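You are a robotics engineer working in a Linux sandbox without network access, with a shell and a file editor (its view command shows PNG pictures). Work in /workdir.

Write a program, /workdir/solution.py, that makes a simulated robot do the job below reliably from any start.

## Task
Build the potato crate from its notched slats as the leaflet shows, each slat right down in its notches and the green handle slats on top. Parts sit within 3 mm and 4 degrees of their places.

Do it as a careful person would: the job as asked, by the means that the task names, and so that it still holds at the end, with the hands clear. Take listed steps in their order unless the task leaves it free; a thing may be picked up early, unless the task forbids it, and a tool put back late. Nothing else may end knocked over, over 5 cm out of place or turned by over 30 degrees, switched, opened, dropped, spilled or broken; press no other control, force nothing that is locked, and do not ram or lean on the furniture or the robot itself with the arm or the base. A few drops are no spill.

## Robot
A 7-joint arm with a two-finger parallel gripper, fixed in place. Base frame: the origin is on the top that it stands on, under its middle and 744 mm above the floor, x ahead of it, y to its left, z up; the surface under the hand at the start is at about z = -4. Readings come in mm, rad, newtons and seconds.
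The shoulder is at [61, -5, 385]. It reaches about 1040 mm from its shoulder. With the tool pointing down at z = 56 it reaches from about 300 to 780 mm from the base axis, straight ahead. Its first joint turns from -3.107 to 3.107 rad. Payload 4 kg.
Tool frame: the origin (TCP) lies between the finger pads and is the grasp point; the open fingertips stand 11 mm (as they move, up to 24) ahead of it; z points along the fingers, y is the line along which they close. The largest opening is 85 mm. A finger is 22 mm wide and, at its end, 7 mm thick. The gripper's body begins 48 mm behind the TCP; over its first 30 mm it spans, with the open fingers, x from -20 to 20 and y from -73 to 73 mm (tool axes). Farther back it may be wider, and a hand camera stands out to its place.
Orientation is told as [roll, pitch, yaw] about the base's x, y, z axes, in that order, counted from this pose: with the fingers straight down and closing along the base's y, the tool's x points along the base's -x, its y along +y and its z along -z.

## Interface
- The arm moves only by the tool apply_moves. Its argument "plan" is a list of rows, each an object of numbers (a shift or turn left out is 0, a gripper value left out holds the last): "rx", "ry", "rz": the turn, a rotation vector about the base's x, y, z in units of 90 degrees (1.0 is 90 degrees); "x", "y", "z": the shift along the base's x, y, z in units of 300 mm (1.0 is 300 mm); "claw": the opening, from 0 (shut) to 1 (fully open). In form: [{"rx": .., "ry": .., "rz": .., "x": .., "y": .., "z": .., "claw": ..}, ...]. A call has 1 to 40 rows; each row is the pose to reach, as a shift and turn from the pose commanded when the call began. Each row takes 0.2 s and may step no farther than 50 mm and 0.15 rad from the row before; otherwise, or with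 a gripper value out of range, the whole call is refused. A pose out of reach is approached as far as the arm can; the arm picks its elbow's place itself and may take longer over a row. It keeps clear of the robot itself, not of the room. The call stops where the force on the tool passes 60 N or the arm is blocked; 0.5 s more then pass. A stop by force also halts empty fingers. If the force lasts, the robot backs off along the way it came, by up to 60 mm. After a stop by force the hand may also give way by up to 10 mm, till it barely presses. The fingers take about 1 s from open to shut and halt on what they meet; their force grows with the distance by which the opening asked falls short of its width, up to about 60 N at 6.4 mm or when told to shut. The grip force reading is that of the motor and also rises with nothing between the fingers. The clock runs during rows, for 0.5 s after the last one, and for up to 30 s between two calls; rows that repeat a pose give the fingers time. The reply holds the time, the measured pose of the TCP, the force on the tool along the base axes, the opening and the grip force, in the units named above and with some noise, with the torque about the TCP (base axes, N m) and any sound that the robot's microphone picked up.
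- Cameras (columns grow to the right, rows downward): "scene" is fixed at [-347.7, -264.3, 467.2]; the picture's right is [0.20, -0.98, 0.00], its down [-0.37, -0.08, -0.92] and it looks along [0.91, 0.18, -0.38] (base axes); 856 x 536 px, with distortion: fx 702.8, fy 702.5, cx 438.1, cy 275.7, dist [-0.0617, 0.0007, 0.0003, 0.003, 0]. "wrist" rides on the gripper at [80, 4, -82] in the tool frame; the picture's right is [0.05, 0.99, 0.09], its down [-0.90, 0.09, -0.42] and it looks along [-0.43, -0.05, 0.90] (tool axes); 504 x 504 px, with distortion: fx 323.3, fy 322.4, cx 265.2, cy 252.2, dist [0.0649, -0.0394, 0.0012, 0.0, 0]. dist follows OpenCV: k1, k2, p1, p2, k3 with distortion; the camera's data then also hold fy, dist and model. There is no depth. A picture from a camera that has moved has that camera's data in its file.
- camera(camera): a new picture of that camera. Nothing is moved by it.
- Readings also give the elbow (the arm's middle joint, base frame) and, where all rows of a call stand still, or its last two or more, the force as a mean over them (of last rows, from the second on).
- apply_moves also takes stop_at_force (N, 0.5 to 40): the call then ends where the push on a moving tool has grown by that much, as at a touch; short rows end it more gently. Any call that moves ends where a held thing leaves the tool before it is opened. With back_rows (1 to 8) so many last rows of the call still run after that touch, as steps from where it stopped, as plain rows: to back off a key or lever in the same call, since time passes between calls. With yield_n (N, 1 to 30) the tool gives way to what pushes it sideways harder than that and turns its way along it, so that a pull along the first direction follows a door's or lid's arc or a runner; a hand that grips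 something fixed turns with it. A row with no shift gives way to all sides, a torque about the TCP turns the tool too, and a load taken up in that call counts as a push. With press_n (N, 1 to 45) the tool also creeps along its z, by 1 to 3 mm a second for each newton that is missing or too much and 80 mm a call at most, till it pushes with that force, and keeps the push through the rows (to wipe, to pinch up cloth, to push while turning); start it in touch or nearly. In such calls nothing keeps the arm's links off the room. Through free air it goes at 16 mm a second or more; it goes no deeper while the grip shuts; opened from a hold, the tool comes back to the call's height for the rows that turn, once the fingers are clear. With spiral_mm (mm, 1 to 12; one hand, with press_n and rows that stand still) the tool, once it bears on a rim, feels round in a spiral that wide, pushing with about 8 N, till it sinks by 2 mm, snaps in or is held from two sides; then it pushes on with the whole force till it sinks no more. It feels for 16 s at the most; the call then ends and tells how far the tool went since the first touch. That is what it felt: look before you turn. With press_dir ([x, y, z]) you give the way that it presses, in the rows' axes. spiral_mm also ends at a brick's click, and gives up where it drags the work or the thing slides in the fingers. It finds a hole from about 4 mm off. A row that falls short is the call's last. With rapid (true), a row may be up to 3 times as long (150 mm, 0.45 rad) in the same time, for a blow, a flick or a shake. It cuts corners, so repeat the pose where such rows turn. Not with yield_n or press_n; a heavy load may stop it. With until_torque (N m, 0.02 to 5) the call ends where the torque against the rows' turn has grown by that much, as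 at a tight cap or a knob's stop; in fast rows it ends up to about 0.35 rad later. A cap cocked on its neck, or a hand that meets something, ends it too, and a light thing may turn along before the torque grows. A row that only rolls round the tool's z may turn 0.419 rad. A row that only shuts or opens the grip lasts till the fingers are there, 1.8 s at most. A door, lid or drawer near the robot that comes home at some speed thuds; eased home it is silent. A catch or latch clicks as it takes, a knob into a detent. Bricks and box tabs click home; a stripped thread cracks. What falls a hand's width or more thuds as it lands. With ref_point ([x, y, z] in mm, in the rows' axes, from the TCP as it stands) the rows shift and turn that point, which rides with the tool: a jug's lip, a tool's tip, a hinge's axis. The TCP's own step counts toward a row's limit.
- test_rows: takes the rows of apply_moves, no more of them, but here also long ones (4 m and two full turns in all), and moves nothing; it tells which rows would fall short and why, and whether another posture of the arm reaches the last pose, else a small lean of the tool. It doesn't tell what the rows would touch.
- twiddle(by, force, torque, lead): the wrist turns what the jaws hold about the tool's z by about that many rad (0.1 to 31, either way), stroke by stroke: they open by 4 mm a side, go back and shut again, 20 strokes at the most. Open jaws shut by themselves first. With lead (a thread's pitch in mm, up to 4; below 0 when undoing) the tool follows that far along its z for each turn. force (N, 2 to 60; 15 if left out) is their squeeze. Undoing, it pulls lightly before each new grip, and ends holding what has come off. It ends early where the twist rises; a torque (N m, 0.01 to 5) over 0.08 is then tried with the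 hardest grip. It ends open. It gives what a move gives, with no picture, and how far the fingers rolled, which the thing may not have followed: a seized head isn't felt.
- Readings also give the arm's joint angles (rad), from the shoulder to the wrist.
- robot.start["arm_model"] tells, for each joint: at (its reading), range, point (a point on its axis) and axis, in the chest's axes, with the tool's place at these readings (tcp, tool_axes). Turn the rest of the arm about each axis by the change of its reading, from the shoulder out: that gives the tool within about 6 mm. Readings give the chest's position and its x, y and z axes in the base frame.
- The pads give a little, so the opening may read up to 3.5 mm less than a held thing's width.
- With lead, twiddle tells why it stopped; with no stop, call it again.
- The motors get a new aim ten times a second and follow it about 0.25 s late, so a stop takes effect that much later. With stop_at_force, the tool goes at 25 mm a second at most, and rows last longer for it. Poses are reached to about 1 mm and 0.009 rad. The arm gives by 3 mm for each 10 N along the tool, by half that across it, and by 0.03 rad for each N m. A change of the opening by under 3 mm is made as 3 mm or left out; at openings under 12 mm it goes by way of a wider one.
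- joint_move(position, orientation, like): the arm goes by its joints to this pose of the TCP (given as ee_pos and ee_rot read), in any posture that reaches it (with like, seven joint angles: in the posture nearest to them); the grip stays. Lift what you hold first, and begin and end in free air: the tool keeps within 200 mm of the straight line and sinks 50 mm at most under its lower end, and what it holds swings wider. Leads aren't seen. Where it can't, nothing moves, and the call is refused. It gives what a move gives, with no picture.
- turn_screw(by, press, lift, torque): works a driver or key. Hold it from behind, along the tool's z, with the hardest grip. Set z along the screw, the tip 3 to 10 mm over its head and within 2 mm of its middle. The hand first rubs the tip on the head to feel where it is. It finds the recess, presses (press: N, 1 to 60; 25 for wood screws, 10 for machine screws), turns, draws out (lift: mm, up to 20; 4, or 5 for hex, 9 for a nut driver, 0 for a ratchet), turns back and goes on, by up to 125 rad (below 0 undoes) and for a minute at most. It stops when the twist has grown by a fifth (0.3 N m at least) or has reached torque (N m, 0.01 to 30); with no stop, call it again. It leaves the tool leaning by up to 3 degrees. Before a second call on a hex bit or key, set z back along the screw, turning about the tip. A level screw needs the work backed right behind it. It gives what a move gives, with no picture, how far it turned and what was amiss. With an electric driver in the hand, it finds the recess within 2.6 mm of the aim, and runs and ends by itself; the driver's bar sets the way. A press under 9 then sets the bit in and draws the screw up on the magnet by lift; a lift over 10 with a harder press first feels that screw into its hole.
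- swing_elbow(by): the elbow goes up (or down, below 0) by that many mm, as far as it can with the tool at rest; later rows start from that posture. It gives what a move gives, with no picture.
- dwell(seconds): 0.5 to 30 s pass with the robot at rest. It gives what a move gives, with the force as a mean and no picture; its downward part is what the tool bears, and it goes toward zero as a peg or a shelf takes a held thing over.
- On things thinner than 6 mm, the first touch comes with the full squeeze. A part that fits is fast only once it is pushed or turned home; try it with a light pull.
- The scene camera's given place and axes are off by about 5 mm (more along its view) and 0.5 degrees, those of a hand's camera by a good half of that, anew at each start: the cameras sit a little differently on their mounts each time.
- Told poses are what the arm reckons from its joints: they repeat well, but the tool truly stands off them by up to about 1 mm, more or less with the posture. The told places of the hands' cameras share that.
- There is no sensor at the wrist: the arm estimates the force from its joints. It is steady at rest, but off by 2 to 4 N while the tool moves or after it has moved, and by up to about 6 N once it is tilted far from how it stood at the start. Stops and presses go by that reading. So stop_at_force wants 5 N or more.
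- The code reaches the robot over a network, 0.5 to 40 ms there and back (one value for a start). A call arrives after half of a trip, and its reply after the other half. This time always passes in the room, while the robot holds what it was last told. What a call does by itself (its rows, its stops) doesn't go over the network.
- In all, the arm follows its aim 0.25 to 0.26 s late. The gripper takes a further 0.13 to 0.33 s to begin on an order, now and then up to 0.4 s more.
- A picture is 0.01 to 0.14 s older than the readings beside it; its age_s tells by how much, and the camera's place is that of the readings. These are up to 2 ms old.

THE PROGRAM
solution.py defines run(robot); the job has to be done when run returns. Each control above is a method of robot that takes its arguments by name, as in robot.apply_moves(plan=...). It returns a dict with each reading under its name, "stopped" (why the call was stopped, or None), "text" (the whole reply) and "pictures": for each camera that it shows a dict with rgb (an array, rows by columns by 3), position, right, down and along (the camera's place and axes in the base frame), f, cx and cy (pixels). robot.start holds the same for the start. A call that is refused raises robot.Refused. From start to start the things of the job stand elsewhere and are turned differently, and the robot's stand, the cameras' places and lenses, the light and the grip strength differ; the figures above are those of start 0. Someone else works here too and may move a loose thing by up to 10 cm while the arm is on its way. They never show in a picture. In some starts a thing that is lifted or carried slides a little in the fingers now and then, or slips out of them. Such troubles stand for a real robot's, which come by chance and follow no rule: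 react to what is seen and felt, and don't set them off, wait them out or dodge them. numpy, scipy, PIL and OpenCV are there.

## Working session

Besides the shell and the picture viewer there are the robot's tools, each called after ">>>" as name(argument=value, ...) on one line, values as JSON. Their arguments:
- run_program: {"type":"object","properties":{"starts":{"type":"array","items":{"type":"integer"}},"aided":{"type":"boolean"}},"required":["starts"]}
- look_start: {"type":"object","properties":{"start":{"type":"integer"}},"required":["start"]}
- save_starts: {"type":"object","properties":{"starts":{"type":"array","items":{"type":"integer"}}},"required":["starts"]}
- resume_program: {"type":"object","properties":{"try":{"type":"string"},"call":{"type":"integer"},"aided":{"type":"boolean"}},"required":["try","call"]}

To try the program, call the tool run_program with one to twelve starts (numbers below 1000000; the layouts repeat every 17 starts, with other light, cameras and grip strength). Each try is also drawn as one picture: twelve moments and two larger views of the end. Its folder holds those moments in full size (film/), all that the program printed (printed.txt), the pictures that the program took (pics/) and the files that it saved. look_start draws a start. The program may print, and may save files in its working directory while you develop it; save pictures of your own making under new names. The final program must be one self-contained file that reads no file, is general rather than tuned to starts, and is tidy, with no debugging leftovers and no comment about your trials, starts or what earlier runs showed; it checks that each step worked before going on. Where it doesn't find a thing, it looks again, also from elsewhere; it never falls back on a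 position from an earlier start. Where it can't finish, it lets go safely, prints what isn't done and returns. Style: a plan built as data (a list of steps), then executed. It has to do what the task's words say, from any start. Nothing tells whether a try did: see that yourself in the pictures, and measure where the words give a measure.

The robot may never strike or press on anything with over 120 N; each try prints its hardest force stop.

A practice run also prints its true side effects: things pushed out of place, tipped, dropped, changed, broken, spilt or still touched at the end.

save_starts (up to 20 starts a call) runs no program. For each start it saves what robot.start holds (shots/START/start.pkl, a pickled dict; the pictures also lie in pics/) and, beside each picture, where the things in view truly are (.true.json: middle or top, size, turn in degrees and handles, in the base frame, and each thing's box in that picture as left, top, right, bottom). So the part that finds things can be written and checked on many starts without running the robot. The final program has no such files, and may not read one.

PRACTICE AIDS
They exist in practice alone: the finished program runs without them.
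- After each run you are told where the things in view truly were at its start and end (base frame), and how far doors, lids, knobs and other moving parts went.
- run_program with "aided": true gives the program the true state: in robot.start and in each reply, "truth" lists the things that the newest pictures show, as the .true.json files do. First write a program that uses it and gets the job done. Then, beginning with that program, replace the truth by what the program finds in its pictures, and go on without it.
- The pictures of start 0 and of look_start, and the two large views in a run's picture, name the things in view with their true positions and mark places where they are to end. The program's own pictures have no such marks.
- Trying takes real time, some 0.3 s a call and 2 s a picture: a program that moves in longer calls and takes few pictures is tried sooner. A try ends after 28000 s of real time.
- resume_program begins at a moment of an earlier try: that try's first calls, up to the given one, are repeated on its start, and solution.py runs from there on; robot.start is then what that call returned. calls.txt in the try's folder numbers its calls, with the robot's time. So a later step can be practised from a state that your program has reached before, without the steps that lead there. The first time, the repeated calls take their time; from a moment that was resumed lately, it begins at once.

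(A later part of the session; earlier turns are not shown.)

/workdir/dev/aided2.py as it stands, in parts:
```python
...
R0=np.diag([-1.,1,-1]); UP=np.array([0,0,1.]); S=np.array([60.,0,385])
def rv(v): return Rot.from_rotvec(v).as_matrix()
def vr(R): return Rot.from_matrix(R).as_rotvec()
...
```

>>> run_program(starts=[2,8], aided=true)

```text
start 2: the program ran to its end; ended at 272 s after 198 calls; force stops 0; side effects: none; picture: runs/006_start2/film.png
truly, at the start (base frame, mm): slatted bottom middle [513.0, 24.0, 31.0], turned -32.0 degrees; short slat middle [271.0, 217.0, 31.0], turned 56.0 degrees; short slat middle [308.0, 193.0, 31.0], turned 56.0 degrees; long slat middle [778.0, -158.0, 31.0], turned 56.0 degrees; long slat middle [741.0, -133.0, 31.0], turned 56.0 degrees; short slat middle [345.0, 168.0, 31.0], turned 56.0 degrees; short slat middle [382.0, 143.0, 31.0], turned 56.0 degrees; long slat middle [704.0, -108.0, 31.0], turned 56.0 degrees; long slat middle [667.0, -84.0, 31.0], turned 56.0 degrees; handle slat middle [234.0, 242.0, 37.0], turned 56.0 degrees; handle slat middle [455.0, -69.0, 37.0], turned -34.0 degrees; crate parts board middle [515.0, 19.0, 4.0], turned -34.0 degrees; leaflet middle [665.0, 262.0, 131.0], turned -37.0 degrees
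truly, at the end (base frame, mm): slatted bottom middle [514.0, 24.0, 31.0], turned -32.0 degrees; short slat middle [602.0, -31.0, 113.0], turned 58.0 degrees; short slat middle [426.0, 79.0, 113.0], turned 58.0 degrees; long slat middle [477.0, -35.0, 140.0], turned -32.0 degrees; long slat middle [551.0, 83.0, 140.0], turned -32.0 degrees; short slat middle [602.0, -31.0, 58.0], turned 58.0 degrees; short slat middle [426.0, 79.0, 58.0], turned 58.0 degrees; long slat middle [477.0, -36.0, 86.0], turned -32.0 degrees; long slat middle [551.0, 83.0, 86.0], turned -32.0 degrees; handle slat middle [404.0, 114.0, 37.0], turned 58.0 degrees; handle slat middle [426.0, 79.0, 173.0], turned 58.0 degrees; crate parts board middle [515.0, 19.0, 4.0], turned -34.0 degrees; leaflet middle [665.0, 262.0, 131.0], turned -37.0 degrees
  0.6] t 252.9 stopped in row 11: the force on the tool changed by as much as was asked; the commanded pose now lies on the row's line, as far along as the tool got 
want [426.   79.  172.7]
  go [431.   87.  193.7] err [ 0.   0.  -0.1] [0. 0. 0.] F [-1.1, -0.5, 0.5] gap 33.7 0.1 q [ 0.   0.5 -0.3  2.   0.2  0.7  0.6] t 254.2  
  go [430.8  86.6 275. ] err [-0.3 -0.2  0.4] [-0.    -0.004  0.   ] F [-0.9, -2.4, -0.3] gap 33.7 0.0 q [-0.   0.4 -0.3  1.9  0.1  0.9  0.6] t 255.2  
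GOT [426.0, 79.0, 173.0] 58.0 0 [-0.   0.   0.3]
  go [494.2 -61.8 312.7] err [-0.3  0.4 -0.3] [-0.003 -0.004 -0.004] F [-0.7, -1.3, 1.2] gap 85.1 0.1 q [-0.7  0.5 -0.4  1.7 -0.3  1.1  1.4] t 257.4  
PICK {'name': 'handle slat', 'centre': [234.0, 242.0, 37.0], 'size': [186.0, 14.0, 54.0], 'yaw': 56.0, 'tilt': 0, 'foot_top_z': [10.0, 64.0], 'held': False}
lean 0.0
  go [239.6 250.3 275. ] err [ 0.2 -0.5  0.5] [ 0.002 -0.002  0.002] F [-0.9, -1.2, -0.7] gap 85.1 0.2 q [ 0.7  0.2 -0.3  2.1  0.1  0.8 -0.1] t 260.8  
  go [239.6 250.3 108. ] err [ 0.7 -0.6 -0.2] [-0.001 -0.001  0.002] F [-0.8, -1.1, 1.4] gap 31.4 0.0 q [ 0.9  0.6 -0.1  2.3  0.3  0.2 -0.3] t 262.7  
  go [239.6 250.3  53. ] err [ 0.5 -0.2 -0.3] [-0.001 -0.001  0.002] F [-0.6, -1.0, 0.8] gap 31.4 0.0 q [ 0.9  0.8 -0.   2.3  0.3  0.  -0.3] t 265.5  
  go [239.6 250.3  53. ] err [ 0.4 -0.3 -0.2] [-0.001 -0.001  0.002] F [-0.8, -1.7, 1.0] gap 13.7 68.3 q [ 0.9  0.8 -0.   2.3  0.3  0.  -0.3] t 267.1  
   CH handle slat [235.0, 242.0, 37.0] -> [234.0, 243.0, 92.0] 56.0 0 held intool [-10.  -0.  16.]
  go [239.6 250.3 108. ] err [ 0.1  0.4 -0.2] [-0.001 -0.001  0.002] F [0.1, -1.5, -1.4] gap 13.7 67.3 q [ 0.9  0.6 -0.1  2.3  0.3  0.2 -0.3] t 269.0  
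   CH handle slat [234.0, 243.0, 92.0] -> [234.0, 242.0, 259.0] 56.0 0 held intool [-10.   0.  16.]
  go [239.6 250.3 275. ] err [-0.4 -0.3  0.1] [-0.001 -0.001  0.002] F [-0.4, -1.4, -1.3] gap 13.7 67.3 q [ 0.6  0.2 -0.4  2.1  0.1  0.8 -0.1] t 270.3  
   CH handle slat [234.0, 242.0, 259.0] -> [404.0, 114.0, 37.0] 58.0 23 held intool [ -2. -53. 237.]
  go [602. -31. 275.] err [-151.3  117.1   -1.1] [ 0.001  0.005 -0.021] F [-1.5, -0.6, 1.3] gap 0.0 46.4 q [ 0.1  0.4 -0.2  1.9  0.1  0.9  0.7] t 272.1 stopped in row 7: the held thing left the tool; the commanded pose is now the measured one {'heard': 'thud'}
SLIP carry {'name': 'handle slat', 'centre': [404.0, 114.0, 37.0], 'size': [186.0, 14.0, 54.0], 'yaw': 58.0, 'tilt': 23, 'foot_top_z': [10.0, 65.0], 'held': True}
NONE LEFT handle

start 8: the program ran to its end; ended at 274 s after 205 calls; force stops 0; side effects: none; picture: runs/006_start8/film.png
truly, at the start (base frame, mm): slatted bottom middle [574.0, -39.0, 33.0], turned -37.0 degrees; short slat middle [332.0, 142.0, 33.0], turned 53.0 degrees; short slat middle [367.0, 116.0, 33.0], turned 53.0 degrees; long slat middle [864.0, -291.0, 33.0], turned 53.0 degrees; long slat middle [767.0, -220.0, 33.0], turned 53.0 degrees; short slat middle [401.0, 91.0, 33.0], turned 53.0 degrees; short slat middle [408.0, 41.0, 33.0], turned 49.0 degrees; long slat middle [732.0, -194.0, 33.0], turned 53.0 degrees; long slat middle [698.0, -168.0, 33.0], turned 53.0 degrees; handle slat middle [298.0, 168.0, 40.0], turned 53.0 degrees; handle slat middle [493.0, -146.0, 40.0], turned -37.0 degrees; leaflet middle [708.0, 181.0, 131.0], turned -35.0 degrees; crate parts board middle [556.0, -62.0, 4.0], turned -37.0 degrees
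truly, at the end (base frame, mm): slatted bottom middle [574.0, -38.0, 33.0], turned -37.0 degrees; short slat middle [664.0, -107.0, 123.0], turned 53.0 degrees; short slat middle [482.0, 30.0, 123.0], turned 53.0 degrees; long slat middle [527.0, -100.0, 152.0], turned -37.0 degrees; long slat middle [620.0, 22.0, 152.0], turned -37.0 degrees; short slat middle [665.0, -107.0, 63.0], turned 53.0 degrees; short slat middle [483.0, 30.0, 63.0], turned 53.0 degrees; long slat middle [528.0, -99.0, 93.0], turned -37.0 degrees; long slat middle [620.0, 23.0, 93.0], turned -37.0 degrees; handle slat middle [664.0, -108.0, 188.0], turned 53.0 degrees; handle slat middle [483.0, 30.0, 188.0], turned 53.0 degrees; crate parts board middle [556.0, -62.0, 4.0], turned -37.0 degrees; leaflet middle [708.0, 181.0, 131.0], turned -35.0 degrees
, 60.0], 'yaw': 53.0, 'tilt': 0, 'foot_top_z': [10.0, 69.0], 'held': False}
lean 0.0
  go [304.  176.  293.7] err [-0.6 -0.4  0.4] [ 0.    -0.003  0.006] F [-1.6, 0.3, 0.6] gap 85.1 0.0 q [-0.   0.2 -0.7  2.1  0.2  0.9  0.1] t 254.4  
  go [304. 176. 114.] err [-1.3 -1.1  0.7] [ 0.     0.005 -0.   ] F [0.1, -1.4, 0.6] gap 31.1 0.0 q [ 0.4  0.6 -0.3  2.3  0.7  0.3 -0.4] t 255.8  
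  go [304. 176.  59.] err [-1.3 -1.1  0.2] [-0.002  0.001  0.001] F [-1.4, -0.4, 0.8] gap 31.1 0.0 q [ 0.6  0.8 -0.   2.3  0.8  0.  -0.5] t 258.6  
  go [304. 176.  59.] err [-1.4 -1.1  0.2] [-0.     0.003  0.001] F [-1.6, 0.3, 0.7] gap 14.4 23.1 q [ 0.6  0.8 -0.   2.3  0.8  0.  -0.5] t 259.7  
   CH handle slat [298.0, 168.0, 40.0] -> [298.0, 168.0, 95.0] 53.0 0 held intool [-8. -0. 20.]
  go [304. 176. 114.] err [-0.6 -1.4  0.8] [-0.002  0.001  0.001] F [-1.0, 0.3, -1.6] gap 14.4 22.9 q [ 0.4  0.6 -0.3  2.3  0.7  0.3 -0.4] t 260.9  
   CH handle slat [298.0, 168.0, 95.0] -> [297.0, 168.0, 274.0] 53.0 0 held intool [-9.  0. 20.]
  go [304.  176.  293.7] err [-1.9 -0.8  0.2] [-0.002  0.001  0.001] F [-0.6, -1.2, -1.1] gap 14.4 22.5 q [-0.1  0.2 -0.8  2.1  0.2  0.9  0.1] t 262.2  
   CH handle slat [297.0, 168.0, 274.0] -> [660.0, -114.0, 276.0] 53.0 0 held intool [-8.  0. 19.]
  go [ 665.  -106.6  293.7] err [-0.6 -0.8  1.6] [-0.002  0.001  0.001] F [-1.2, -0.2, -1.0] gap 14.4 22.2 q [-0.4  0.9 -0.6  1.   0.4  1.4  0.9] t 265.7  
rel [-7.9  0.  19.3] 0
   CH handle slat [660.0, -114.0, 276.0] -> [664.0, -107.0, 220.0] 53.0 0 held intool [-9. -0. 19.]
  go [ 669.7 -100.3  238.4] err [-0.4  0.1  0.9] [-0.002  0.001  0.001] F [-0.4, 0.3, 0.7] gap 14.4 22.3 q [-0.4  0.9 -0.6  1.   0.5  1.3  0.8] t 266.7  
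   CH handle slat [664.0, -107.0, 220.0] -> [664.0, -108.0, 188.0] 53.0 0 held intool [-9. -0. 20.]
  go [ 669.7 -100.3  205.4] err [-0.2 -0.6  2.4] [-0.002  0.001  0.001] F [-0.3, -0.3, 4.5] gap 14.4 22.4 q [-0.4  1.  -0.5  1.1  0.5  1.2  0.8] t 269.4  
want [ 665.  -106.6  189.1]
  go [ 669.7 -100.3  205.4] err [-0.8 -0.6 -0.2] [-0.002  0.001  0.001] F [0.2, 0.5, 1.4] gap 34.4 0.0 q [-0.4  1.  -0.5  1.1  0.5  1.2  0.8] t 271.3  
  go [ 669.7 -100.3  293.7] err [-1.5 -0.7  0.4] [-0.003 -0.     0.001] F [-0.5, -0.4, 0.6] gap 34.4 0.1 q [-0.4  0.9 -0.6  0.9  0.4  1.4  0.9] t 272.3  
GOT [664.0, -108.0, 188.0] 53.0 0 [-1.  -1.4 -1.1]
  go [495.8 -81.6 316. ] err [-1.3 -0.9  0.5] [-0.011 -0.002 -0.006] F [-0.4, 0.1, 0.1] gap 84.7 0.1 q [-1.3  0.4 -1.1  2.1  0.1  0.5  1.1] t 274.0  
DONE
```

```bash
cd /workdir; python3 - <<'E'
s=open('dev/aided2.py').read()
s=s.replace("def rv(v)","import builtins\ndef print(*a):\n    with open('log.txt','a') as f: builtins.print(*a,file=f)\ndef rv(v)",1)
open('dev/aided2.py','w').write(s); open('solution.py','w').write(s)
E
grep -E "^rel|SLIP|MOVED|LOOSE|^lean" runs/006_start2/printed.txt | cut -c1-170 | tr '\n' ';'; echo; grep -E "^rel|SLIP|MOVED|LOOSE|^lean" runs/006_start8/printed.txt | cut -c1-170| tr '\n' ';'; df -h /workdir | tail -1; du -sh runs/006_start8
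```

```text
lean 0.0;rel [ 0.3 -0.  10.1] 0;lean 0.0;rel [ 0.2 -0.  15.7] 0;lean 0.0;rel [-10.1  -0.    9.9] 0;lean 0.0;rel [-10.3   0.   10.4] 0;lean 0.0;rel [ 0.2 -0.  10.4] 0;lean 0.0;rel [ 0.1  0.  13.1] 0;lean 0.0;rel [-10.3  -0.   11.3] 0;lean -4.0;   CH long slat [778.0, -158.0, 31.0] -> [778.0, -158.0, 32.0] 56.0 4 LOOSE intool [-10.  -0.  10.];rel [-10.   -0.   10.7] 0;lean 24.000000000000004;   CH handle slat [455.0, -69.0, 37.0] -> [456.0, -68.0, 37.0] -34.0 24 LOOSE intool [-9. -0. 21.];rel [-9.   0.  20.5] 0;lean 0.0;SLIP carry {'name': 'handle slat', 'centre': [404.0, 114.0, 37.0], 'size': [186.0, 14.0, 54.0], 'yaw': 58.0, 'tilt': 23, 'foot_top_z': [10.0, 65.0], 'held': True};
lean 0.0;rel [-0.4 -0.  12.1] 0;lean 0.0;rel [-0.1  0.  12.3] 0;lean 0.0;rel [-10.2  -0.   12.3] 0;lean 0.0;rel [-9.6 -0.  11.8] 0;lean 0.0;rel [ 0.1  0.  11.8] 0;lean 0.0;rel [-1.3 -0.  17.6] 0;lean -6.000000000000001;   CH long slat [767.0, -220.0, 33.0] -> [767.0, -220.0, 34.0] 53.0 6 LOOSE intool [-9.  0. 13.];rel [-8.4  0.  13.1] 0;lean -28.0;   CH long slat [864.0, -291.0, 33.0] -> [866.0, -292.0, 34.0] 53.0 29 LOOSE intool [-9. -0. 20.];rel [-8.9 -0.  20. ] 1;lean 14.0;   CH handle slat [493.0, -146.0, 40.0] -> [492.0, -147.0, 41.0] -37.0 13 LOOSE intool [-10.   0.  21.];rel [-9.7  0.  20.9] 1;lean 0.0;rel [-7.9  0.  19.3] 0;/dev/vda        252G  1.7G   80G   2% /
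72M	runs/006_start8
```

>>> run_program(starts=[0,1,3,4,5,6,7,9,10,11,12,13], aided=true)

```text
start 0: the program ran to its end; ended at 219 s after 172 calls; force stops 0; side effects: none; picture: runs/007_start0/film.png
truly, at the start (base frame, mm): slatted bottom middle [535.0, 64.0, 30.0], turned -129.0 degrees; short slat middle [783.0, 271.0, 30.0], turned -48.0 degrees; short slat middle [751.0, 242.0, 30.0], turned -48.0 degrees; long slat middle [202.0, -197.0, 3.0], turned 127.0 degrees; long slat middle [324.0, -135.0, 30.0], turned 146.0 degrees; short slat middle [700.0, 242.0, 30.0], turned 127.0 degrees; short slat middle [686.0, 184.0, 30.0], turned -48.0 degrees; long slat middle [370.0, -59.0, 30.0], turned -48.0 degrees; long slat middle [402.0, -30.0, 30.0], turned -48.0 degrees; handle slat middle [816.0, 300.0, 36.0], turned -48.0 degrees; handle slat middle [463.0, 171.0, 36.0], turned -138.0 degrees; leaflet middle [708.0, -127.0, 128.0], turned -138.0 degrees; crate parts board middle [536.0, 90.0, 1.0], turned -138.0 degrees
truly, at the end (base frame, mm): slatted bottom middle [536.0, 65.0, 30.0], turned -129.0 degrees; short slat middle [606.0, 151.0, 116.0], turned -39.0 degrees; short slat middle [466.0, -21.0, 116.0], turned -39.0 degrees; long slat middle [202.0, -197.0, 3.0], turned 127.0 degrees; long slat middle [478.0, 112.0, 145.0], turned -129.0 degrees; short slat middle [606.0, 151.0, 59.0], turned 141.0 degrees; short slat middle [467.0, -21.0, 59.0], turned -39.0 degrees; long slat middle [594.0, 18.0, 88.0], turned 51.0 degrees; long slat middle [478.0, 112.0, 88.0], turned 51.0 degrees; handle slat middle [816.0, 300.0, 36.0], turned -48.0 degrees; handle slat middle [463.0, 171.0, 36.0], turned -138.0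 degrees; crate parts board middle [536.0, 90.0, 1.0], turned -138.0 degrees; leaflet middle [708.0, -127.0, 128.0], turned -138.0 degrees

start 1: the program ran to its end; ended at 274 s after 205 calls; force stops 0; side effects: none; picture: runs/007_start1/film.png
truly, at the start (base frame, mm): slatted bottom middle [510.0, 15.0, 24.0], turned -36.0 degrees; short slat middle [259.0, 199.0, 24.0], turned 54.0 degrees; short slat middle [303.0, 178.0, 24.0], turned 46.0 degrees; long slat middle [722.0, -277.0, 24.0], turned -126.0 degrees; long slat middle [710.0, -207.0, 24.0], turned -124.0 degrees; short slat middle [331.0, 147.0, 24.0], turned 54.0 degrees; short slat middle [366.0, 121.0, 24.0], turned 54.0 degrees; long slat middle [676.0, -142.0, 24.0], turned 54.0 degrees; long slat middle [641.0, -116.0, 24.0], turned 54.0 degrees; handle slat middle [223.0, 226.0, 30.0], turned 54.0 degrees; handle slat middle [432.0, -91.0, 30.0], turned -36.0 degrees; leaflet middle [664.0, 214.0, 123.0], turned -38.0 degrees; crate parts board middle [493.0, -8.0, -4.0], turned -36.0 degrees
truly, at the end (base frame, mm): slatted bottom middle [510.0, 15.0, 24.0], turned -36.0 degrees; short slat middle [596.0, -47.0, 107.0], turned 54.0 degrees; short slat middle [424.0, 77.0, 107.0], turned 54.0 degrees; long slat middle [468.0, -43.0, 135.0], turned 144.0 degrees; long slat middle [552.0, 73.0, 135.0], turned 144.0 degrees; short slat middle [597.0, -47.0, 52.0], turned 54.0 degrees; short slat middle [424.0, 77.0, 52.0], turned 54.0 degrees; long slat middle [468.0, -43.0, 80.0], turned -36.0 degrees; long slat middle [552.0, 73.0, 80.0], turned -36.0 degrees; handle slat middle [596.0, -47.0, 169.0], turned 54.0 degrees; handle slat middle [423.0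, 78.0, 169.0], turned 54.0 degrees; crate parts board middle [493.0, -8.0, -4.0], turned -36.0 degrees; leaflet middle [664.0, 214.0, 123.0], turned -38.0 degrees

start 3: the program ran to its end; ended at 269 s after 203 calls; force stops 0; side effects: none; picture: runs/007_start3/film.png
truly, at the start (base frame, mm): slatted bottom middle [536.0, 41.0, 27.0], turned -133.0 degrees; short slat middle [759.0, 250.0, 27.0], turned -49.0 degrees; short slat middle [725.0, 220.0, 27.0], turned -49.0 degrees; long slat middle [215.0, -196.0, 27.0], turned -79.0 degrees; long slat middle [295.0, -116.0, 27.0], turned -49.0 degrees; short slat middle [691.0, 191.0, 27.0], turned -49.0 degrees; short slat middle [657.0, 161.0, 27.0], turned -49.0 degrees; long slat middle [329.0, -87.0, 27.0], turned -49.0 degrees; long slat middle [363.0, -57.0, 27.0], turned -49.0 degrees; handle slat middle [793.0, 279.0, 33.0], turned -49.0 degrees; handle slat middle [433.0, 144.0, 33.0], turned -139.0 degrees; crate parts board middle [503.0, 65.0, 0.0], turned -139.0 degrees; leaflet middle [700.0, -143.0, 127.0], turned -137.0 degrees
truly, at the end (base frame, mm): slatted bottom middle [537.0, 41.0, 27.0], turned -133.0 degrees; short slat middle [608.0, 117.0, 109.0], turned -43.0 degrees; short slat middle [466.0, -35.0, 109.0], turned -43.0 degrees; long slat middle [588.0, -7.0, 136.0], turned 47.0 degrees; long slat middle [486.0, 89.0, 136.0], turned 47.0 degrees; short slat middle [608.0, 117.0, 54.0], turned -43.0 degrees; short slat middle [466.0, -35.0, 54.0], turned -43.0 degrees; long slat middle [588.0, -7.0, 81.0], turned 47.0 degrees; long slat middle [486.0, 89.0, 81.0], turned 47.0 degrees; handle slat middle [608.0, 117.0, 169.0], turned -43.0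 degrees; handle slat middle [466.0, -36.0, 169.0], turned 137.0 degrees; crate parts board middle [503.0, 65.0, 0.0], turned -139.0 degrees; leaflet middle [700.0, -143.0, 127.0], turned -137.0 degrees

start 4: the program ran to its end; ended at 270 s after 203 calls; force stops 0; side effects: none; picture: runs/007_start4/film.png
truly, at the start (base frame, mm): slatted bottom middle [513.0, 131.0, 27.0], turned -128.0 degrees; short slat middle [703.0, 378.0, 27.0], turned -38.0 degrees; short slat middle [676.0, 343.0, 27.0], turned -38.0 degrees; long slat middle [280.0, -93.0, 27.0], turned -45.0 degrees; long slat middle [324.0, -67.0, 27.0], turned -38.0 degrees; short slat middle [649.0, 308.0, 27.0], turned -38.0 degrees; short slat middle [622.0, 272.0, 27.0], turned -38.0 degrees; long slat middle [351.0, -32.0, 27.0], turned -38.0 degrees; long slat middle [378.0, 3.0, 27.0], turned -38.0 degrees; handle slat middle [730.0, 413.0, 33.0], turned -38.0 degrees; handle slat middle [405.0, 214.0, 33.0], turned -128.0 degrees; crate parts board middle [490.0, 149.0, -1.0], turned -128.0 degrees; leaflet middle [713.0, -13.0, 126.0], turned -126.0 degrees
truly, at the end (base frame, mm): slatted bottom middle [514.0, 131.0, 27.0], turned -128.0 degrees; short slat middle [581.0, 217.0, 112.0], turned -38.0 degrees; short slat middle [448.0, 46.0, 112.0], turned -38.0 degrees; long slat middle [572.0, 86.0, 140.0], turned 52.0 degrees; long slat middle [457.0, 176.0, 140.0], turned 52.0 degrees; short slat middle [582.0, 217.0, 55.0], turned -38.0 degrees; short slat middle [448.0, 46.0, 55.0], turned -38.0 degrees; long slat middle [572.0, 86.0, 83.0], turned 52.0 degrees; long slat middle [457.0, 176.0, 83.0], turned 52.0 degrees; handle slat middle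 [581.0, 217.0, 175.0], turned -38.0 degrees; handle slat middle [447.0, 46.0, 175.0], turned 142.0 degrees; crate parts board middle [490.0, 149.0, -1.0], turned -128.0 degrees; leaflet middle [713.0, -13.0, 126.0], turned -126.0 degrees

start 5: the program ran to its end; ended at 283 s after 207 calls; force stops 0; side effects: none; picture: runs/007_start5/film.png
truly, at the start (base frame, mm): slatted bottom middle [548.0, -26.0, 33.0], turned -35.0 degrees; short slat middle [305.0, 146.0, 33.0], turned 55.0 degrees; short slat middle [340.0, 122.0, 33.0], turned 55.0 degrees; long slat middle [841.0, -231.0, 33.0], turned 38.0 degrees; long slat middle [744.0, -200.0, 33.0], turned 55.0 degrees; short slat middle [374.0, 97.0, 33.0], turned 55.0 degrees; short slat middle [409.0, 73.0, 33.0], turned 55.0 degrees; long slat middle [710.0, -175.0, 33.0], turned 55.0 degrees; long slat middle [655.0, -160.0, 33.0], turned -121.0 degrees; handle slat middle [270.0, 171.0, 39.0], turned 55.0 degrees; handle slat middle [471.0, -135.0, 39.0], turned -35.0 degrees; crate parts board middle [532.0, -49.0, 4.0], turned -35.0 degrees; leaflet middle [694.0, 177.0, 130.0], turned -37.0 degrees
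truly, at the end (base frame, mm): slatted bottom middle [548.0, -27.0, 33.0], turned -35.0 degrees; short slat middle [641.0, -92.0, 122.0], turned 55.0 degrees; short slat middle [454.0, 38.0, 122.0], turned 55.0 degrees; long slat middle [503.0, -90.0, 152.0], turned -35.0 degrees; long slat middle [591.0, 36.0, 152.0], turned -35.0 degrees; short slat middle [641.0, -92.0, 63.0], turned 55.0 degrees; short slat middle [454.0, 39.0, 63.0], turned 55.0 degrees; long slat middle [504.0, -90.0, 92.0], turned -35.0 degrees; long slat middle [592.0, 36.0, 92.0], turned 145.0 degrees; handle slat middle [641.0, -92.0, 188.0], turned 55.0 degrees; handle slat middle [454.0, 38.0, 188.0], turned 55.0 degrees; crate parts board middle [532.0, -49.0, 4.0], turned -35.0 degrees; leaflet middle [694.0, 177.0, 130.0], turned -37.0 degrees

start 6: the program ran to its end; ended at 169 s after 130 calls; force stops 0; side effects: none; picture: runs/007_start6/film.png
truly, at the start (base frame, mm): slatted bottom middle [575.0, -24.0, 28.0], turned -36.0 degrees; short slat middle [334.0, 153.0, 28.0], turned 54.0 degrees; short slat middle [368.0, 128.0, 28.0], turned 54.0 degrees; long slat middle [803.0, -228.0, 28.0], turned 54.0 degrees; long slat middle [769.0, -202.0, 28.0], turned 54.0 degrees; short slat middle [376.0, 90.0, 28.0], turned 51.0 degrees; short slat middle [437.0, 77.0, 28.0], turned 54.0 degrees; long slat middle [734.0, -177.0, 28.0], turned 54.0 degrees; long slat middle [700.0, -152.0, 28.0], turned 54.0 degrees; handle slat middle [300.0, 178.0, 34.0], turned 54.0 degrees; handle slat middle [494.0, -136.0, 34.0], turned -36.0 degrees; leaflet middle [734.0, 174.0, 129.0], turned -34.0 degrees; crate parts board middle [558.0, -48.0, 2.0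], turned -36.0 degrees
truly, at the end (base frame, mm): slatted bottom middle [577.0, -24.0, 28.0], turned -36.0 degrees; short slat middle [495.0, 36.0, 110.0], turned 54.0 degrees; short slat middle [658.0, -84.0, 55.0], turned 54.0 degrees; long slat middle [803.0, -227.0, 28.0], turned 54.0 degrees; long slat middle [769.0, -202.0, 28.0], turned 54.0 degrees; short slat middle [530.0, -6.0, 56.0], turned 52.0 degrees; short slat middle [495.0, 35.0, 55.0], turned 54.0 degrees; long slat middle [536.0, -79.0, 83.0], turned -36.0 degrees; long slat middle [616.0, 31.0, 83.0], turned -36.0 degrees; handle slat middle [299.0, 178.0, 34.0], turned 54.0 degrees; handle slat middle [494.0, -136.0, 34.0], turned -36.0 degrees; crate parts board middle [558.0, -48.0, 2.0], turned -36.0 degrees; leaflet middle [734.0, 174.0, 129.0], turned -34.0 degrees

start 7: the program ran to its end; ended at 256 s after 203 calls; force stops 0; side effects: none; picture: runs/007_start7/film.png
truly, at the start (base frame, mm): slatted bottom middle [545.0, 136.0, 29.0], turned -134.0 degrees; short slat middle [754.0, 349.0, 29.0], turned -44.0 degrees; short slat middle [724.0, 319.0, 29.0], turned -44.0 degrees; long slat middle [257.0, -78.0, 29.0], turned -34.0 degrees; long slat middle [342.0, -30.0, 29.0], turned -44.0 degrees; short slat middle [693.0, 279.0, 29.0], turned -44.0 degrees; short slat middle [665.0, 258.0, 29.0], turned -44.0 degrees; long slat middle [372.0, 1.0, 29.0], turned -44.0 degrees; long slat middle [401.0, 31.0, 29.0], turned -44.0 degrees; handle slat middle [784.0, 379.0, 34.0], turned -44.0 degrees; handle slat middle [447.0, 232.0, 34.0], turned -134.0 degrees; crate parts board middle [524.0, 156.0, 1.0], turned -134.0 degrees; leaflet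 middle [707.0, -46.0, 128.0], turned -135.0 degrees
truly, at the end (base frame, mm): slatted bottom middle [546.0, 136.0, 29.0], turned -134.0 degrees; short slat middle [619.0, 212.0, 111.0], turned -44.0 degrees; short slat middle [474.0, 61.0, 111.0], turned -44.0 degrees; long slat middle [597.0, 87.0, 138.0], turned 46.0 degrees; long slat middle [496.0, 185.0, 138.0], turned 46.0 degrees; short slat middle [619.0, 211.0, 56.0], turned -44.0 degrees; short slat middle [473.0, 61.0, 56.0], turned -44.0 degrees; long slat middle [597.0, 87.0, 83.0], turned 46.0 degrees; long slat middle [495.0, 185.0, 83.0], turned 46.0 degrees; handle slat middle [619.0, 211.0, 171.0], turned -44.0 degrees; handle slat middle [474.0, 60.0, 171.0], turned 136.0 degrees; crate parts board middle [524.0, 156.0, 1.0], turned -134.0 degrees; leaflet middle [707.0, -46.0, 128.0], turned -135.0 degrees

start 9: the program ran to its end; ended at 281 s after 213 calls; force stops 0; side effects: none; picture: runs/007_start9/film.png
truly, at the start (base frame, mm): slatted bottom middle [538.0, -35.0, 29.0], turned -143.0 degrees; short slat middle [782.0, 148.0, 29.0], turned -53.0 degrees; short slat middle [747.0, 122.0, 29.0], turned -53.0 degrees; long slat middle [272.0, -196.0, 29.0], turned -53.0 degrees; long slat middle [307.0, -170.0, 29.0], turned -53.0 degrees; short slat middle [712.0, 96.0, 29.0], turned -53.0 degrees; short slat middle [677.0, 70.0, 29.0], turned -53.0 degrees; long slat middle [342.0, -144.0, 29.0], turned -53.0 degrees; long slat middle [376.0, -118.0, 29.0], turned -53.0 degrees; handle slat middle [816.0, 174.0, 35.0], turned -53.0 degrees; handle slat middle [455.0, 76.0, 35.0], turned -143.0 degrees; crate parts board middle [520.0, -11.0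, 3.0], turned -143.0 degrees; leaflet middle [712.0, -222.0, 129.0], turned -144.0 degrees
truly, at the end (base frame, mm): slatted bottom middle [538.0, -35.0, 29.0], turned -143.0 degrees; short slat middle [619.0, 25.0, 108.0], turned -53.0 degrees; short slat middle [458.0, -95.0, 108.0], turned -53.0 degrees; long slat middle [579.0, -89.0, 134.0], turned 37.0 degrees; long slat middle [498.0, 19.0, 134.0], turned 37.0 degrees; short slat middle [619.0, 25.0, 55.0], turned -53.0 degrees; short slat middle [458.0, -96.0, 55.0], turned -53.0 degrees; long slat middle [579.0, -89.0, 82.0], turned 37.0 degrees; long slat middle [498.0, 19.0, 82.0], turned 37.0 degrees; handle slat middle [618.0, 25.0, 166.0], turned -53.0 degrees; handle slat middle [458.0, -95.0, 166.0], turned 127.0 degrees; crate parts board middle [520.0, -11.0, 3.0], turned -143.0 degrees; leaflet middle [712.0, -222.0, 129.0], turned -144.0 degrees

start 10: the program ran to its end; ended at 261 s after 203 calls; force stops 0; side effects: none; picture: runs/007_start10/film.png
truly, at the start (base frame, mm): slatted bottom middle [511.0, 91.0, 28.0], turned 47.0 degrees; short slat middle [741.0, 335.0, 28.0], turned -42.0 degrees; short slat middle [711.0, 302.0, 28.0], turned -42.0 degrees; long slat middle [256.0, -60.0, 28.0], turned 140.0 degrees; long slat middle [331.0, -75.0, 28.0], turned -42.0 degrees; short slat middle [682.0, 270.0, 28.0], turned -42.0 degrees; short slat middle [652.0, 237.0, 28.0], turned -42.0 degrees; long slat middle [360.0, -42.0, 28.0], turned -42.0 degrees; long slat middle [390.0, -9.0, 28.0], turned -42.0 degrees; handle slat middle [770.0, 368.0, 34.0], turned -42.0 degrees; handle slat middle [432.0, 198.0, 34.0], turned -132.0 degrees;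 leaflet middle [741.0, -57.0, 129.0], turned -132.0 degrees
truly, at the end (base frame, mm): slatted bottom middle [512.0, 91.0, 28.0], turned 47.0 degrees; short slat middle [581.0, 164.0, 107.0], turned -43.0 degrees; short slat middle [444.0, 18.0, 107.0], turned -43.0 degrees; long slat middle [562.0, 45.0, 133.0], turned -133.0 degrees; long slat middle [463.0, 137.0, 133.0], turned 47.0 degrees; short slat middle [581.0, 164.0, 54.0], turned -43.0 degrees; short slat middle [444.0, 18.0, 54.0], turned -43.0 degrees; long slat middle [562.0, 45.0, 81.0], turned 47.0 degrees; long slat middle [463.0, 137.0, 81.0], turned 47.0 degrees; handle slat middle [581.0, 165.0, 165.0], turned -43.0 degrees; handle slat middle [444.0, 18.0, 165.0], turned 137.0 degrees; crate parts board middle [512.0, 125.0, 2.0], turned -132.0 degrees; leaflet middle [741.0, -57.0, 129.0], turned -132.0 degrees

start 11: the program ran to its end; ended at 269 s after 205 calls; force stops 0; side effects: none; picture: runs/007_start11/film.png
truly, at the start (base frame, mm): slatted bottom middle [546.0, 209.0, 29.0], turned -13.0 degrees; short slat middle [238.0, 282.0, 29.0], turned 77.0 degrees; short slat middle [281.0, 272.0, 29.0], turned 77.0 degrees; long slat middle [886.0, 118.0, 29.0], turned 69.0 degrees; long slat middle [808.0, 117.0, 29.0], turned 77.0 degrees; short slat middle [325.0, 261.0, 29.0], turned 77.0 degrees; short slat middle [369.0, 251.0, 29.0], turned 77.0 degrees; long slat middle [764.0, 127.0, 29.0], turned 77.0 degrees; long slat middle [720.0, 137.0, 29.0], turned 77.0 degrees; handle slat middle [194.0, 292.0, 35.0], turned 77.0 degrees; handle slat middle [514.0, 75.0, 35.0], turned -13.0 degrees; leaflet middle [607.0, 452.0, 127.0], turned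 -15.0 degrees; crate parts board middle [539.0, 180.0, 0.0], turned -13.0 degrees
truly, at the end (base frame, mm): slatted bottom middle [545.0, 211.0, 29.0], turned -13.0 degrees; short slat middle [653.0, 185.0, 116.0], turned 77.0 degrees; short slat middle [436.0, 236.0, 116.0], turned 77.0 degrees; long slat middle [527.0, 137.0, 145.0], turned -13.0 degrees; long slat middle [561.0, 283.0, 145.0], turned -13.0 degrees; short slat middle [653.0, 186.0, 58.0], turned 77.0 degrees; short slat middle [437.0, 236.0, 58.0], turned 77.0 degrees; long slat middle [528.0, 138.0, 87.0], turned -13.0 degrees; long slat middle [562.0, 284.0, 87.0], turned -13.0 degrees; handle slat middle [653.0, 185.0, 180.0], turned 77.0 degrees; handle slat middle [436.0, 235.0, 180.0], turned 77.0 degrees; crate parts board middle [539.0, 180.0, 0.0], turned -13.0 degrees; leaflet middle [607.0, 452.0, 127.0], turned -15.0 degrees

start 12: the program ran to its end; ended at 270 s after 203 calls; force stops 0; side effects: none; picture: runs/007_start12/film.png
truly, at the start (base frame, mm): slatted bottom middle [549.0, 2.0, 28.0], turned -149.0 degrees; short slat middle [818.0, 163.0, 28.0], turned -59.0 degrees; short slat middle [780.0, 140.0, 28.0], turned -59.0 degrees; long slat middle [214.0, -194.0, 28.0], turned -80.0 degrees; long slat middle [300.0, -115.0, 28.0], turned -59.0 degrees; short slat middle [742.0, 117.0, 28.0], turned -59.0 degrees; short slat middle [703.0, 94.0, 28.0], turned -59.0 degrees; long slat middle [338.0, -92.0, 28.0], turned -59.0 degrees; long slat middle [377.0, -69.0, 28.0], turned -59.0 degrees; handle slat middle [857.0, 186.0, 35.0], turned -59.0 degrees; handle slat middle [482.0, 114.0, 35.0], turned -149.0 degrees; leaflet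 middle [678.0, -201.0, 127.0], turned -150.0 degrees; crate parts board middle [535.0, 26.0, 0.0], turned -149.0 degrees
truly, at the end (base frame, mm): slatted bottom middle [549.0, 2.0, 28.0], turned -149.0 degrees; short slat middle [643.0, 58.0, 114.0], turned -59.0 degrees; short slat middle [455.0, -55.0, 114.0], turned -59.0 degrees; long slat middle [586.0, -62.0, 143.0], turned 31.0 degrees; long slat middle [510.0, 65.0, 143.0], turned 31.0 degrees; short slat middle [643.0, 58.0, 57.0], turned -59.0 degrees; short slat middle [455.0, -55.0, 57.0], turned -59.0 degrees; long slat middle [587.0, -62.0, 86.0], turned 31.0 degrees; long slat middle [511.0, 65.0, 86.0], turned 31.0 degrees; handle slat middle [642.0, 59.0, 178.0], turned -59.0 degrees; handle slat middle [454.0, -55.0, 178.0], turned 121.0 degrees; crate parts board middle [535.0, 26.0, 0.0], turned -149.0 degrees; leaflet middle [678.0, -201.0, 127.0], turned -150.0 degrees

start 13: the program ran to its end; ended at 276 s after 213 calls; force stops 0; side effects: none; picture: runs/007_start13/film.png
truly, at the start (base frame, mm): slatted bottom middle [522.0, 135.0, 33.0], turned -130.0 degrees; short slat middle [731.0, 380.0, 33.0], turned -40.0 degrees; short slat middle [701.0, 345.0, 33.0], turned -40.0 degrees; long slat middle [274.0, -133.0, 33.0], turned 107.0 degrees; long slat middle [319.0, -61.0, 33.0], turned -40.0 degrees; short slat middle [671.0, 310.0, 33.0], turned -40.0 degrees; short slat middle [642.0, 275.0, 33.0], turned -40.0 degrees; long slat middle [349.0, -26.0, 33.0], turned -40.0 degrees; long slat middle [378.0, 9.0, 33.0], turned -40.0 degrees; handle slat middle [760.0, 415.0, 39.0], turned -40.0 degrees; handle slat middle [423.0, 219.0,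 39.0], turned -130.0 degrees; crate parts board middle [501.0, 153.0, 5.0], turned -130.0 degrees; leaflet middle [661.0, -72.0, 131.0], turned -129.0 degrees
truly, at the end (base frame, mm): slatted bottom middle [523.0, 135.0, 33.0], turned -130.0 degrees; short slat middle [593.0, 218.0, 118.0], turned -40.0 degrees; short slat middle [454.0, 52.0, 118.0], turned -40.0 degrees; long slat middle [579.0, 89.0, 146.0], turned -130.0 degrees; long slat middle [468.0, 182.0, 146.0], turned 50.0 degrees; short slat middle [593.0, 218.0, 61.0], turned -40.0 degrees; short slat middle [454.0, 52.0, 61.0], turned -40.0 degrees; long slat middle [579.0, 88.0, 89.0], turned 50.0 degrees; long slat middle [468.0, 182.0, 89.0], turned 50.0 degrees; handle slat middle [593.0, 218.0, 180.0], turned -40.0 degrees; handle slat middle [454.0, 53.0, 180.0], turned 140.0 degrees; crate parts board middle [501.0, 153.0, 5.0], turned -130.0 degrees; leaflet middle [661.0, -72.0, 131.0], turned -129.0 degrees
```

```bash
cd /workdir; for s in 0 1 3 4 5 6 7 9 10 11 12 13; do f=runs/007_start$s/log.txt; echo "== $s grip $(grep -o 'gap 1[0-9.]* [0-9.]*' $f | head -1) leans $(grep ^lean $f | awk '{printf "%d ",$2}')"; grep ^rel $f | tr -d '[]' | awk '{printf "(%d,%d,%d) ",$2,$4,$5}'; echo; grep -E "SLIP|MOVED" $f | cut -c1-140; done; grep -B3 SLIP runs/007_start{6,9,13}/log.txt | cut -c14-230
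```

```text
== 0 grip gap 14.4 59.5 leans 0 0 0 0 0 4 10 0 0 
(0,11,0) (0,12,0) (-9,30,1) (-9,11,0) (0,12,0) (0,13,0) (-10,11,0) 
SLIP lift {'name': 'long slat', 'centre': [370.0, -60.0, 30.0], 'size': [271.0, 14.0, 45.0], 'yaw': -48.0, 'tilt': 0, 'foot_top_z': [7.0, 52
SLIP lift {'name': 'long slat', 'centre': [325.0, -134.0, 30.0], 'size': [271.0, 14.0, 45.0], 'yaw': 146.0, 'tilt': 0, 'foot_top_z': [7.0, 5
== 1 grip gap 13.9 48.4 leans 0 0 0 0 0 0 0 0 12 0 
(0,11,0) (0,10,0) (-11,11,0) (-10,11,0) (0,11,0) (0,15,0) (-10,11,0) (-10,10,0) (-8,19,0) (-9,17,0) 
== 3 grip gap 13.7 91.9 leans 0 0 0 0 0 6 0 0 -2 14 
(0,10,0) (0,9,0) (-9,10,0) (-10,9,0) (0,10,0) (0,10,0) (-9,10,0) (-9,10,0) (-9,15,0) (-10,18,0) 
== 4 grip gap 14.0 56.0 leans 0 0 0 0 0 6 0 -4 -10 14 
(0,12,0) (0,11,0) (-10,11,0) (-10,11,0) (0,10,0) (0,13,0) (-10,11,0) (-10,12,0) (-9,19,0) (-9,21,1) 
== 5 grip gap 14.8 91.0 leans 0 0 0 0 0 0 0 -24 16 0 
(0,12,0) (1,12,0) (-9,31,0) (-10,12,0) (0,13,0) (1,19,0) (-8,12,0) (-9,19,0) (-9,21,0) (-9,19,0) 
== 6 grip gap 13.2 89.6 leans 0 0 0 0 0 0 
(0,9,0) (0,9,0) (-9,9,0) (-9,8,0) (0,13,0) 
SLIP carry {'name': 'short slat', 'centre': [528.0, -5.0, 56.0], 'size': [181.0, 13.0, 42.0], 'yaw': 52.0, 'tilt': 90, 'foot_top_z': [49.0, 
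== 7 grip gap 13.7 81.5 leans 0 0 0 0 4 12 0 -16 -8 20 
(0,16,0) (0,11,0) (-8,15,1) (-9,13,0) (1,11,0) (0,12,0) (-10,10,0) (-10,13,0) (-10,16,0) (-10,19,1) 
== 9 grip gap 13.3 22.8 leans 0 0 0 0 0 0 4 0 0 -6 12 
(0,8,0) (0,7,0) (-8,12,1) (-10,9,0) (0,9,0) (0,10,0) (-9,10,0) (-10,8,0) (-9,15,0) (-10,16,0) 
SLIP lift {'name': 'short slat', 'centre': [678.0, 70.0, 29.0], 'size': [180.0, 13.0, 41.0], 'yaw': -53.0, 'tilt': 0, 'foot_top_z': [9.0, 50
== 10 grip gap 13.1 53.5 leans 0 0 0 0 0 8 0 -16 -10 16 
(0,9,0) (0,9,0) (-9,9,0) (-10,9,0) (0,8,0) (0,10,0) (-11,9,1) (-9,12,0) (-10,17,0) (-9,19,0) 
== 11 grip gap 14.4 32.4 leans 0 0 0 0 0 0 -8 -26 10 0 
(0,12,0) (0,12,0) (-9,12,0) (-10,11,0) (0,12,0) (-1,16,0) (-9,13,0) (-8,17,0) (-9,19,1) (-8,17,0) 
== 12 grip gap 14.4 81.0 leans 0 0 0 0 4 12 0 -2 -16 20 
(0,11,0) (0,10,0) (-10,11,0) (-10,11,0) (0,11,0) (0,12,0) (-10,11,1) (-9,19,2) (-9,22,0) (-9,27,2) 
== 13 grip gap 14.0 23.2 leans 0 0 0 0 0 2 10 0 0 -14 20 
(0,11,0) (0,10,0) (-9,11,0) (-9,11,0) (0,10,0) (0,13,0) (-9,11,0) (-9,11,0) (-10,19,0) (-11,29,2) 
SLIP lift {'name': 'short slat', 'centre': [668.0, 311.0, 33.0], 'size': [194.0, 14.0, 44.0], 'yaw': -44.0, 'tilt': 5, 'foot_top_z': [11.0, 
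t6/log.txt-  go [376.   90.  162.2] err [-0.2  0.3  0.3] [-0.005  0.    -0.   ] F [2.3, -0.5, -1.8] gap 13.2 89.9 q [ 0.1  0.5 -0.3  2.2  0.3  0.5  0.3] t 78.4  
t6/log.txt-   CH short slat [376.0, 90.0, 124.0] -> [528.0, -5.0, 56.0] 52.0 90 held intool [ -6. -58. 106.]
t6/log.txt-  go [657.6 -83.3 162.2] err [-79.4  48.2  -0.1] [-0.003  0.005 -0.018] F [-1.0, -1.2, 0.1] gap 0.0 62.8 q [-0.3  0.8 -0.3  1.6  0.3  0.8  0.7] t 80.1 stopped in row 6: the held thing left the tool; the com
t6/log.txt:SLIP carry {'name': 'short slat', 'centre': [528.0, -5.0, 56.0], 'size': [181.0, 13.0, 42.0], 'yaw': 52.0, 'tilt': 90, 'foot_top_z': [49.0, 62.0], 'held': True}

t9/log.txt-  go [677.   70.   38.5] err [0.1 0.2 0.3] [ 0.     0.    -0.002] F [2.0, 2.2, 2.2] gap 13.3 22.8 q [-0.2  1.3 -0.8  1.1 -2.2 -1.1  1.6] t 53.9  
t9/log.txt-  go [677.   70.   93.5] err [ 0.6 -0.2  1.2] [ 0.     0.    -0.002] F [0.9, 0.2, 0.1] gap 0.0 18.6 q [-0.2  1.2 -0.9  1.1 -2.2 -1.2  1.6] t 55.0 stopped in row 3: the held thing left the tool; the commande
t9/log.txt-  go [677.   70.  162.9] err [-0.3  0.2 -1.3] [0.    0.003 0.   ] F [0.9, 0.5, -1.2] gap 0.0 18.8 q [-0.2  1.2 -0.9  1.1 -2.3 -1.3  1.6] t 56.7  
t9/log.txt:SLIP lift {'name': 'short slat', 'centre': [678.0, 70.0, 29.0], 'size': [180.0, 13.0, 41.0], 'yaw': -53.0, 'tilt': 0, 'foot_top_z': [9.0, 50.0], 'held': True}

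t13/log.txt-  go [671. 310.  99.] err [-0.6 -0.2  0.2] [-0.     0.003 -0.003] F [-1.0, -0.5, -1.1] gap 14.0 22.3 q [ 0.7  1.3  0.6  0.8 -0.6  1.3 -0.9] t 74.2  
t13/log.txt-   CH short slat [671.0, 310.0, 87.0] -> [668.0, 311.0, 33.0] -44.0 5 held intool [ -3.   1. 139.]
t13/log.txt-  go [671. 310. 171.] err [0.3 0.2 1.2] [-0.     0.003 -0.003] F [-0.5, -1.2, -0.3] gap 0.0 18.0 q [ 0.7  1.2  0.7  0.7 -0.6  1.4 -0.9] t 75.4 stopped in row 2: the held thing left the tool; the commanded 
t13/log.txt:SLIP lift {'name': 'short slat', 'centre': [668.0, 311.0, 33.0], 'size': [194.0, 14.0, 44.0], 'yaw': -44.0, 'tilt': 5, 'foot_top_z': [11.0, 56.0], 'held': True}
```

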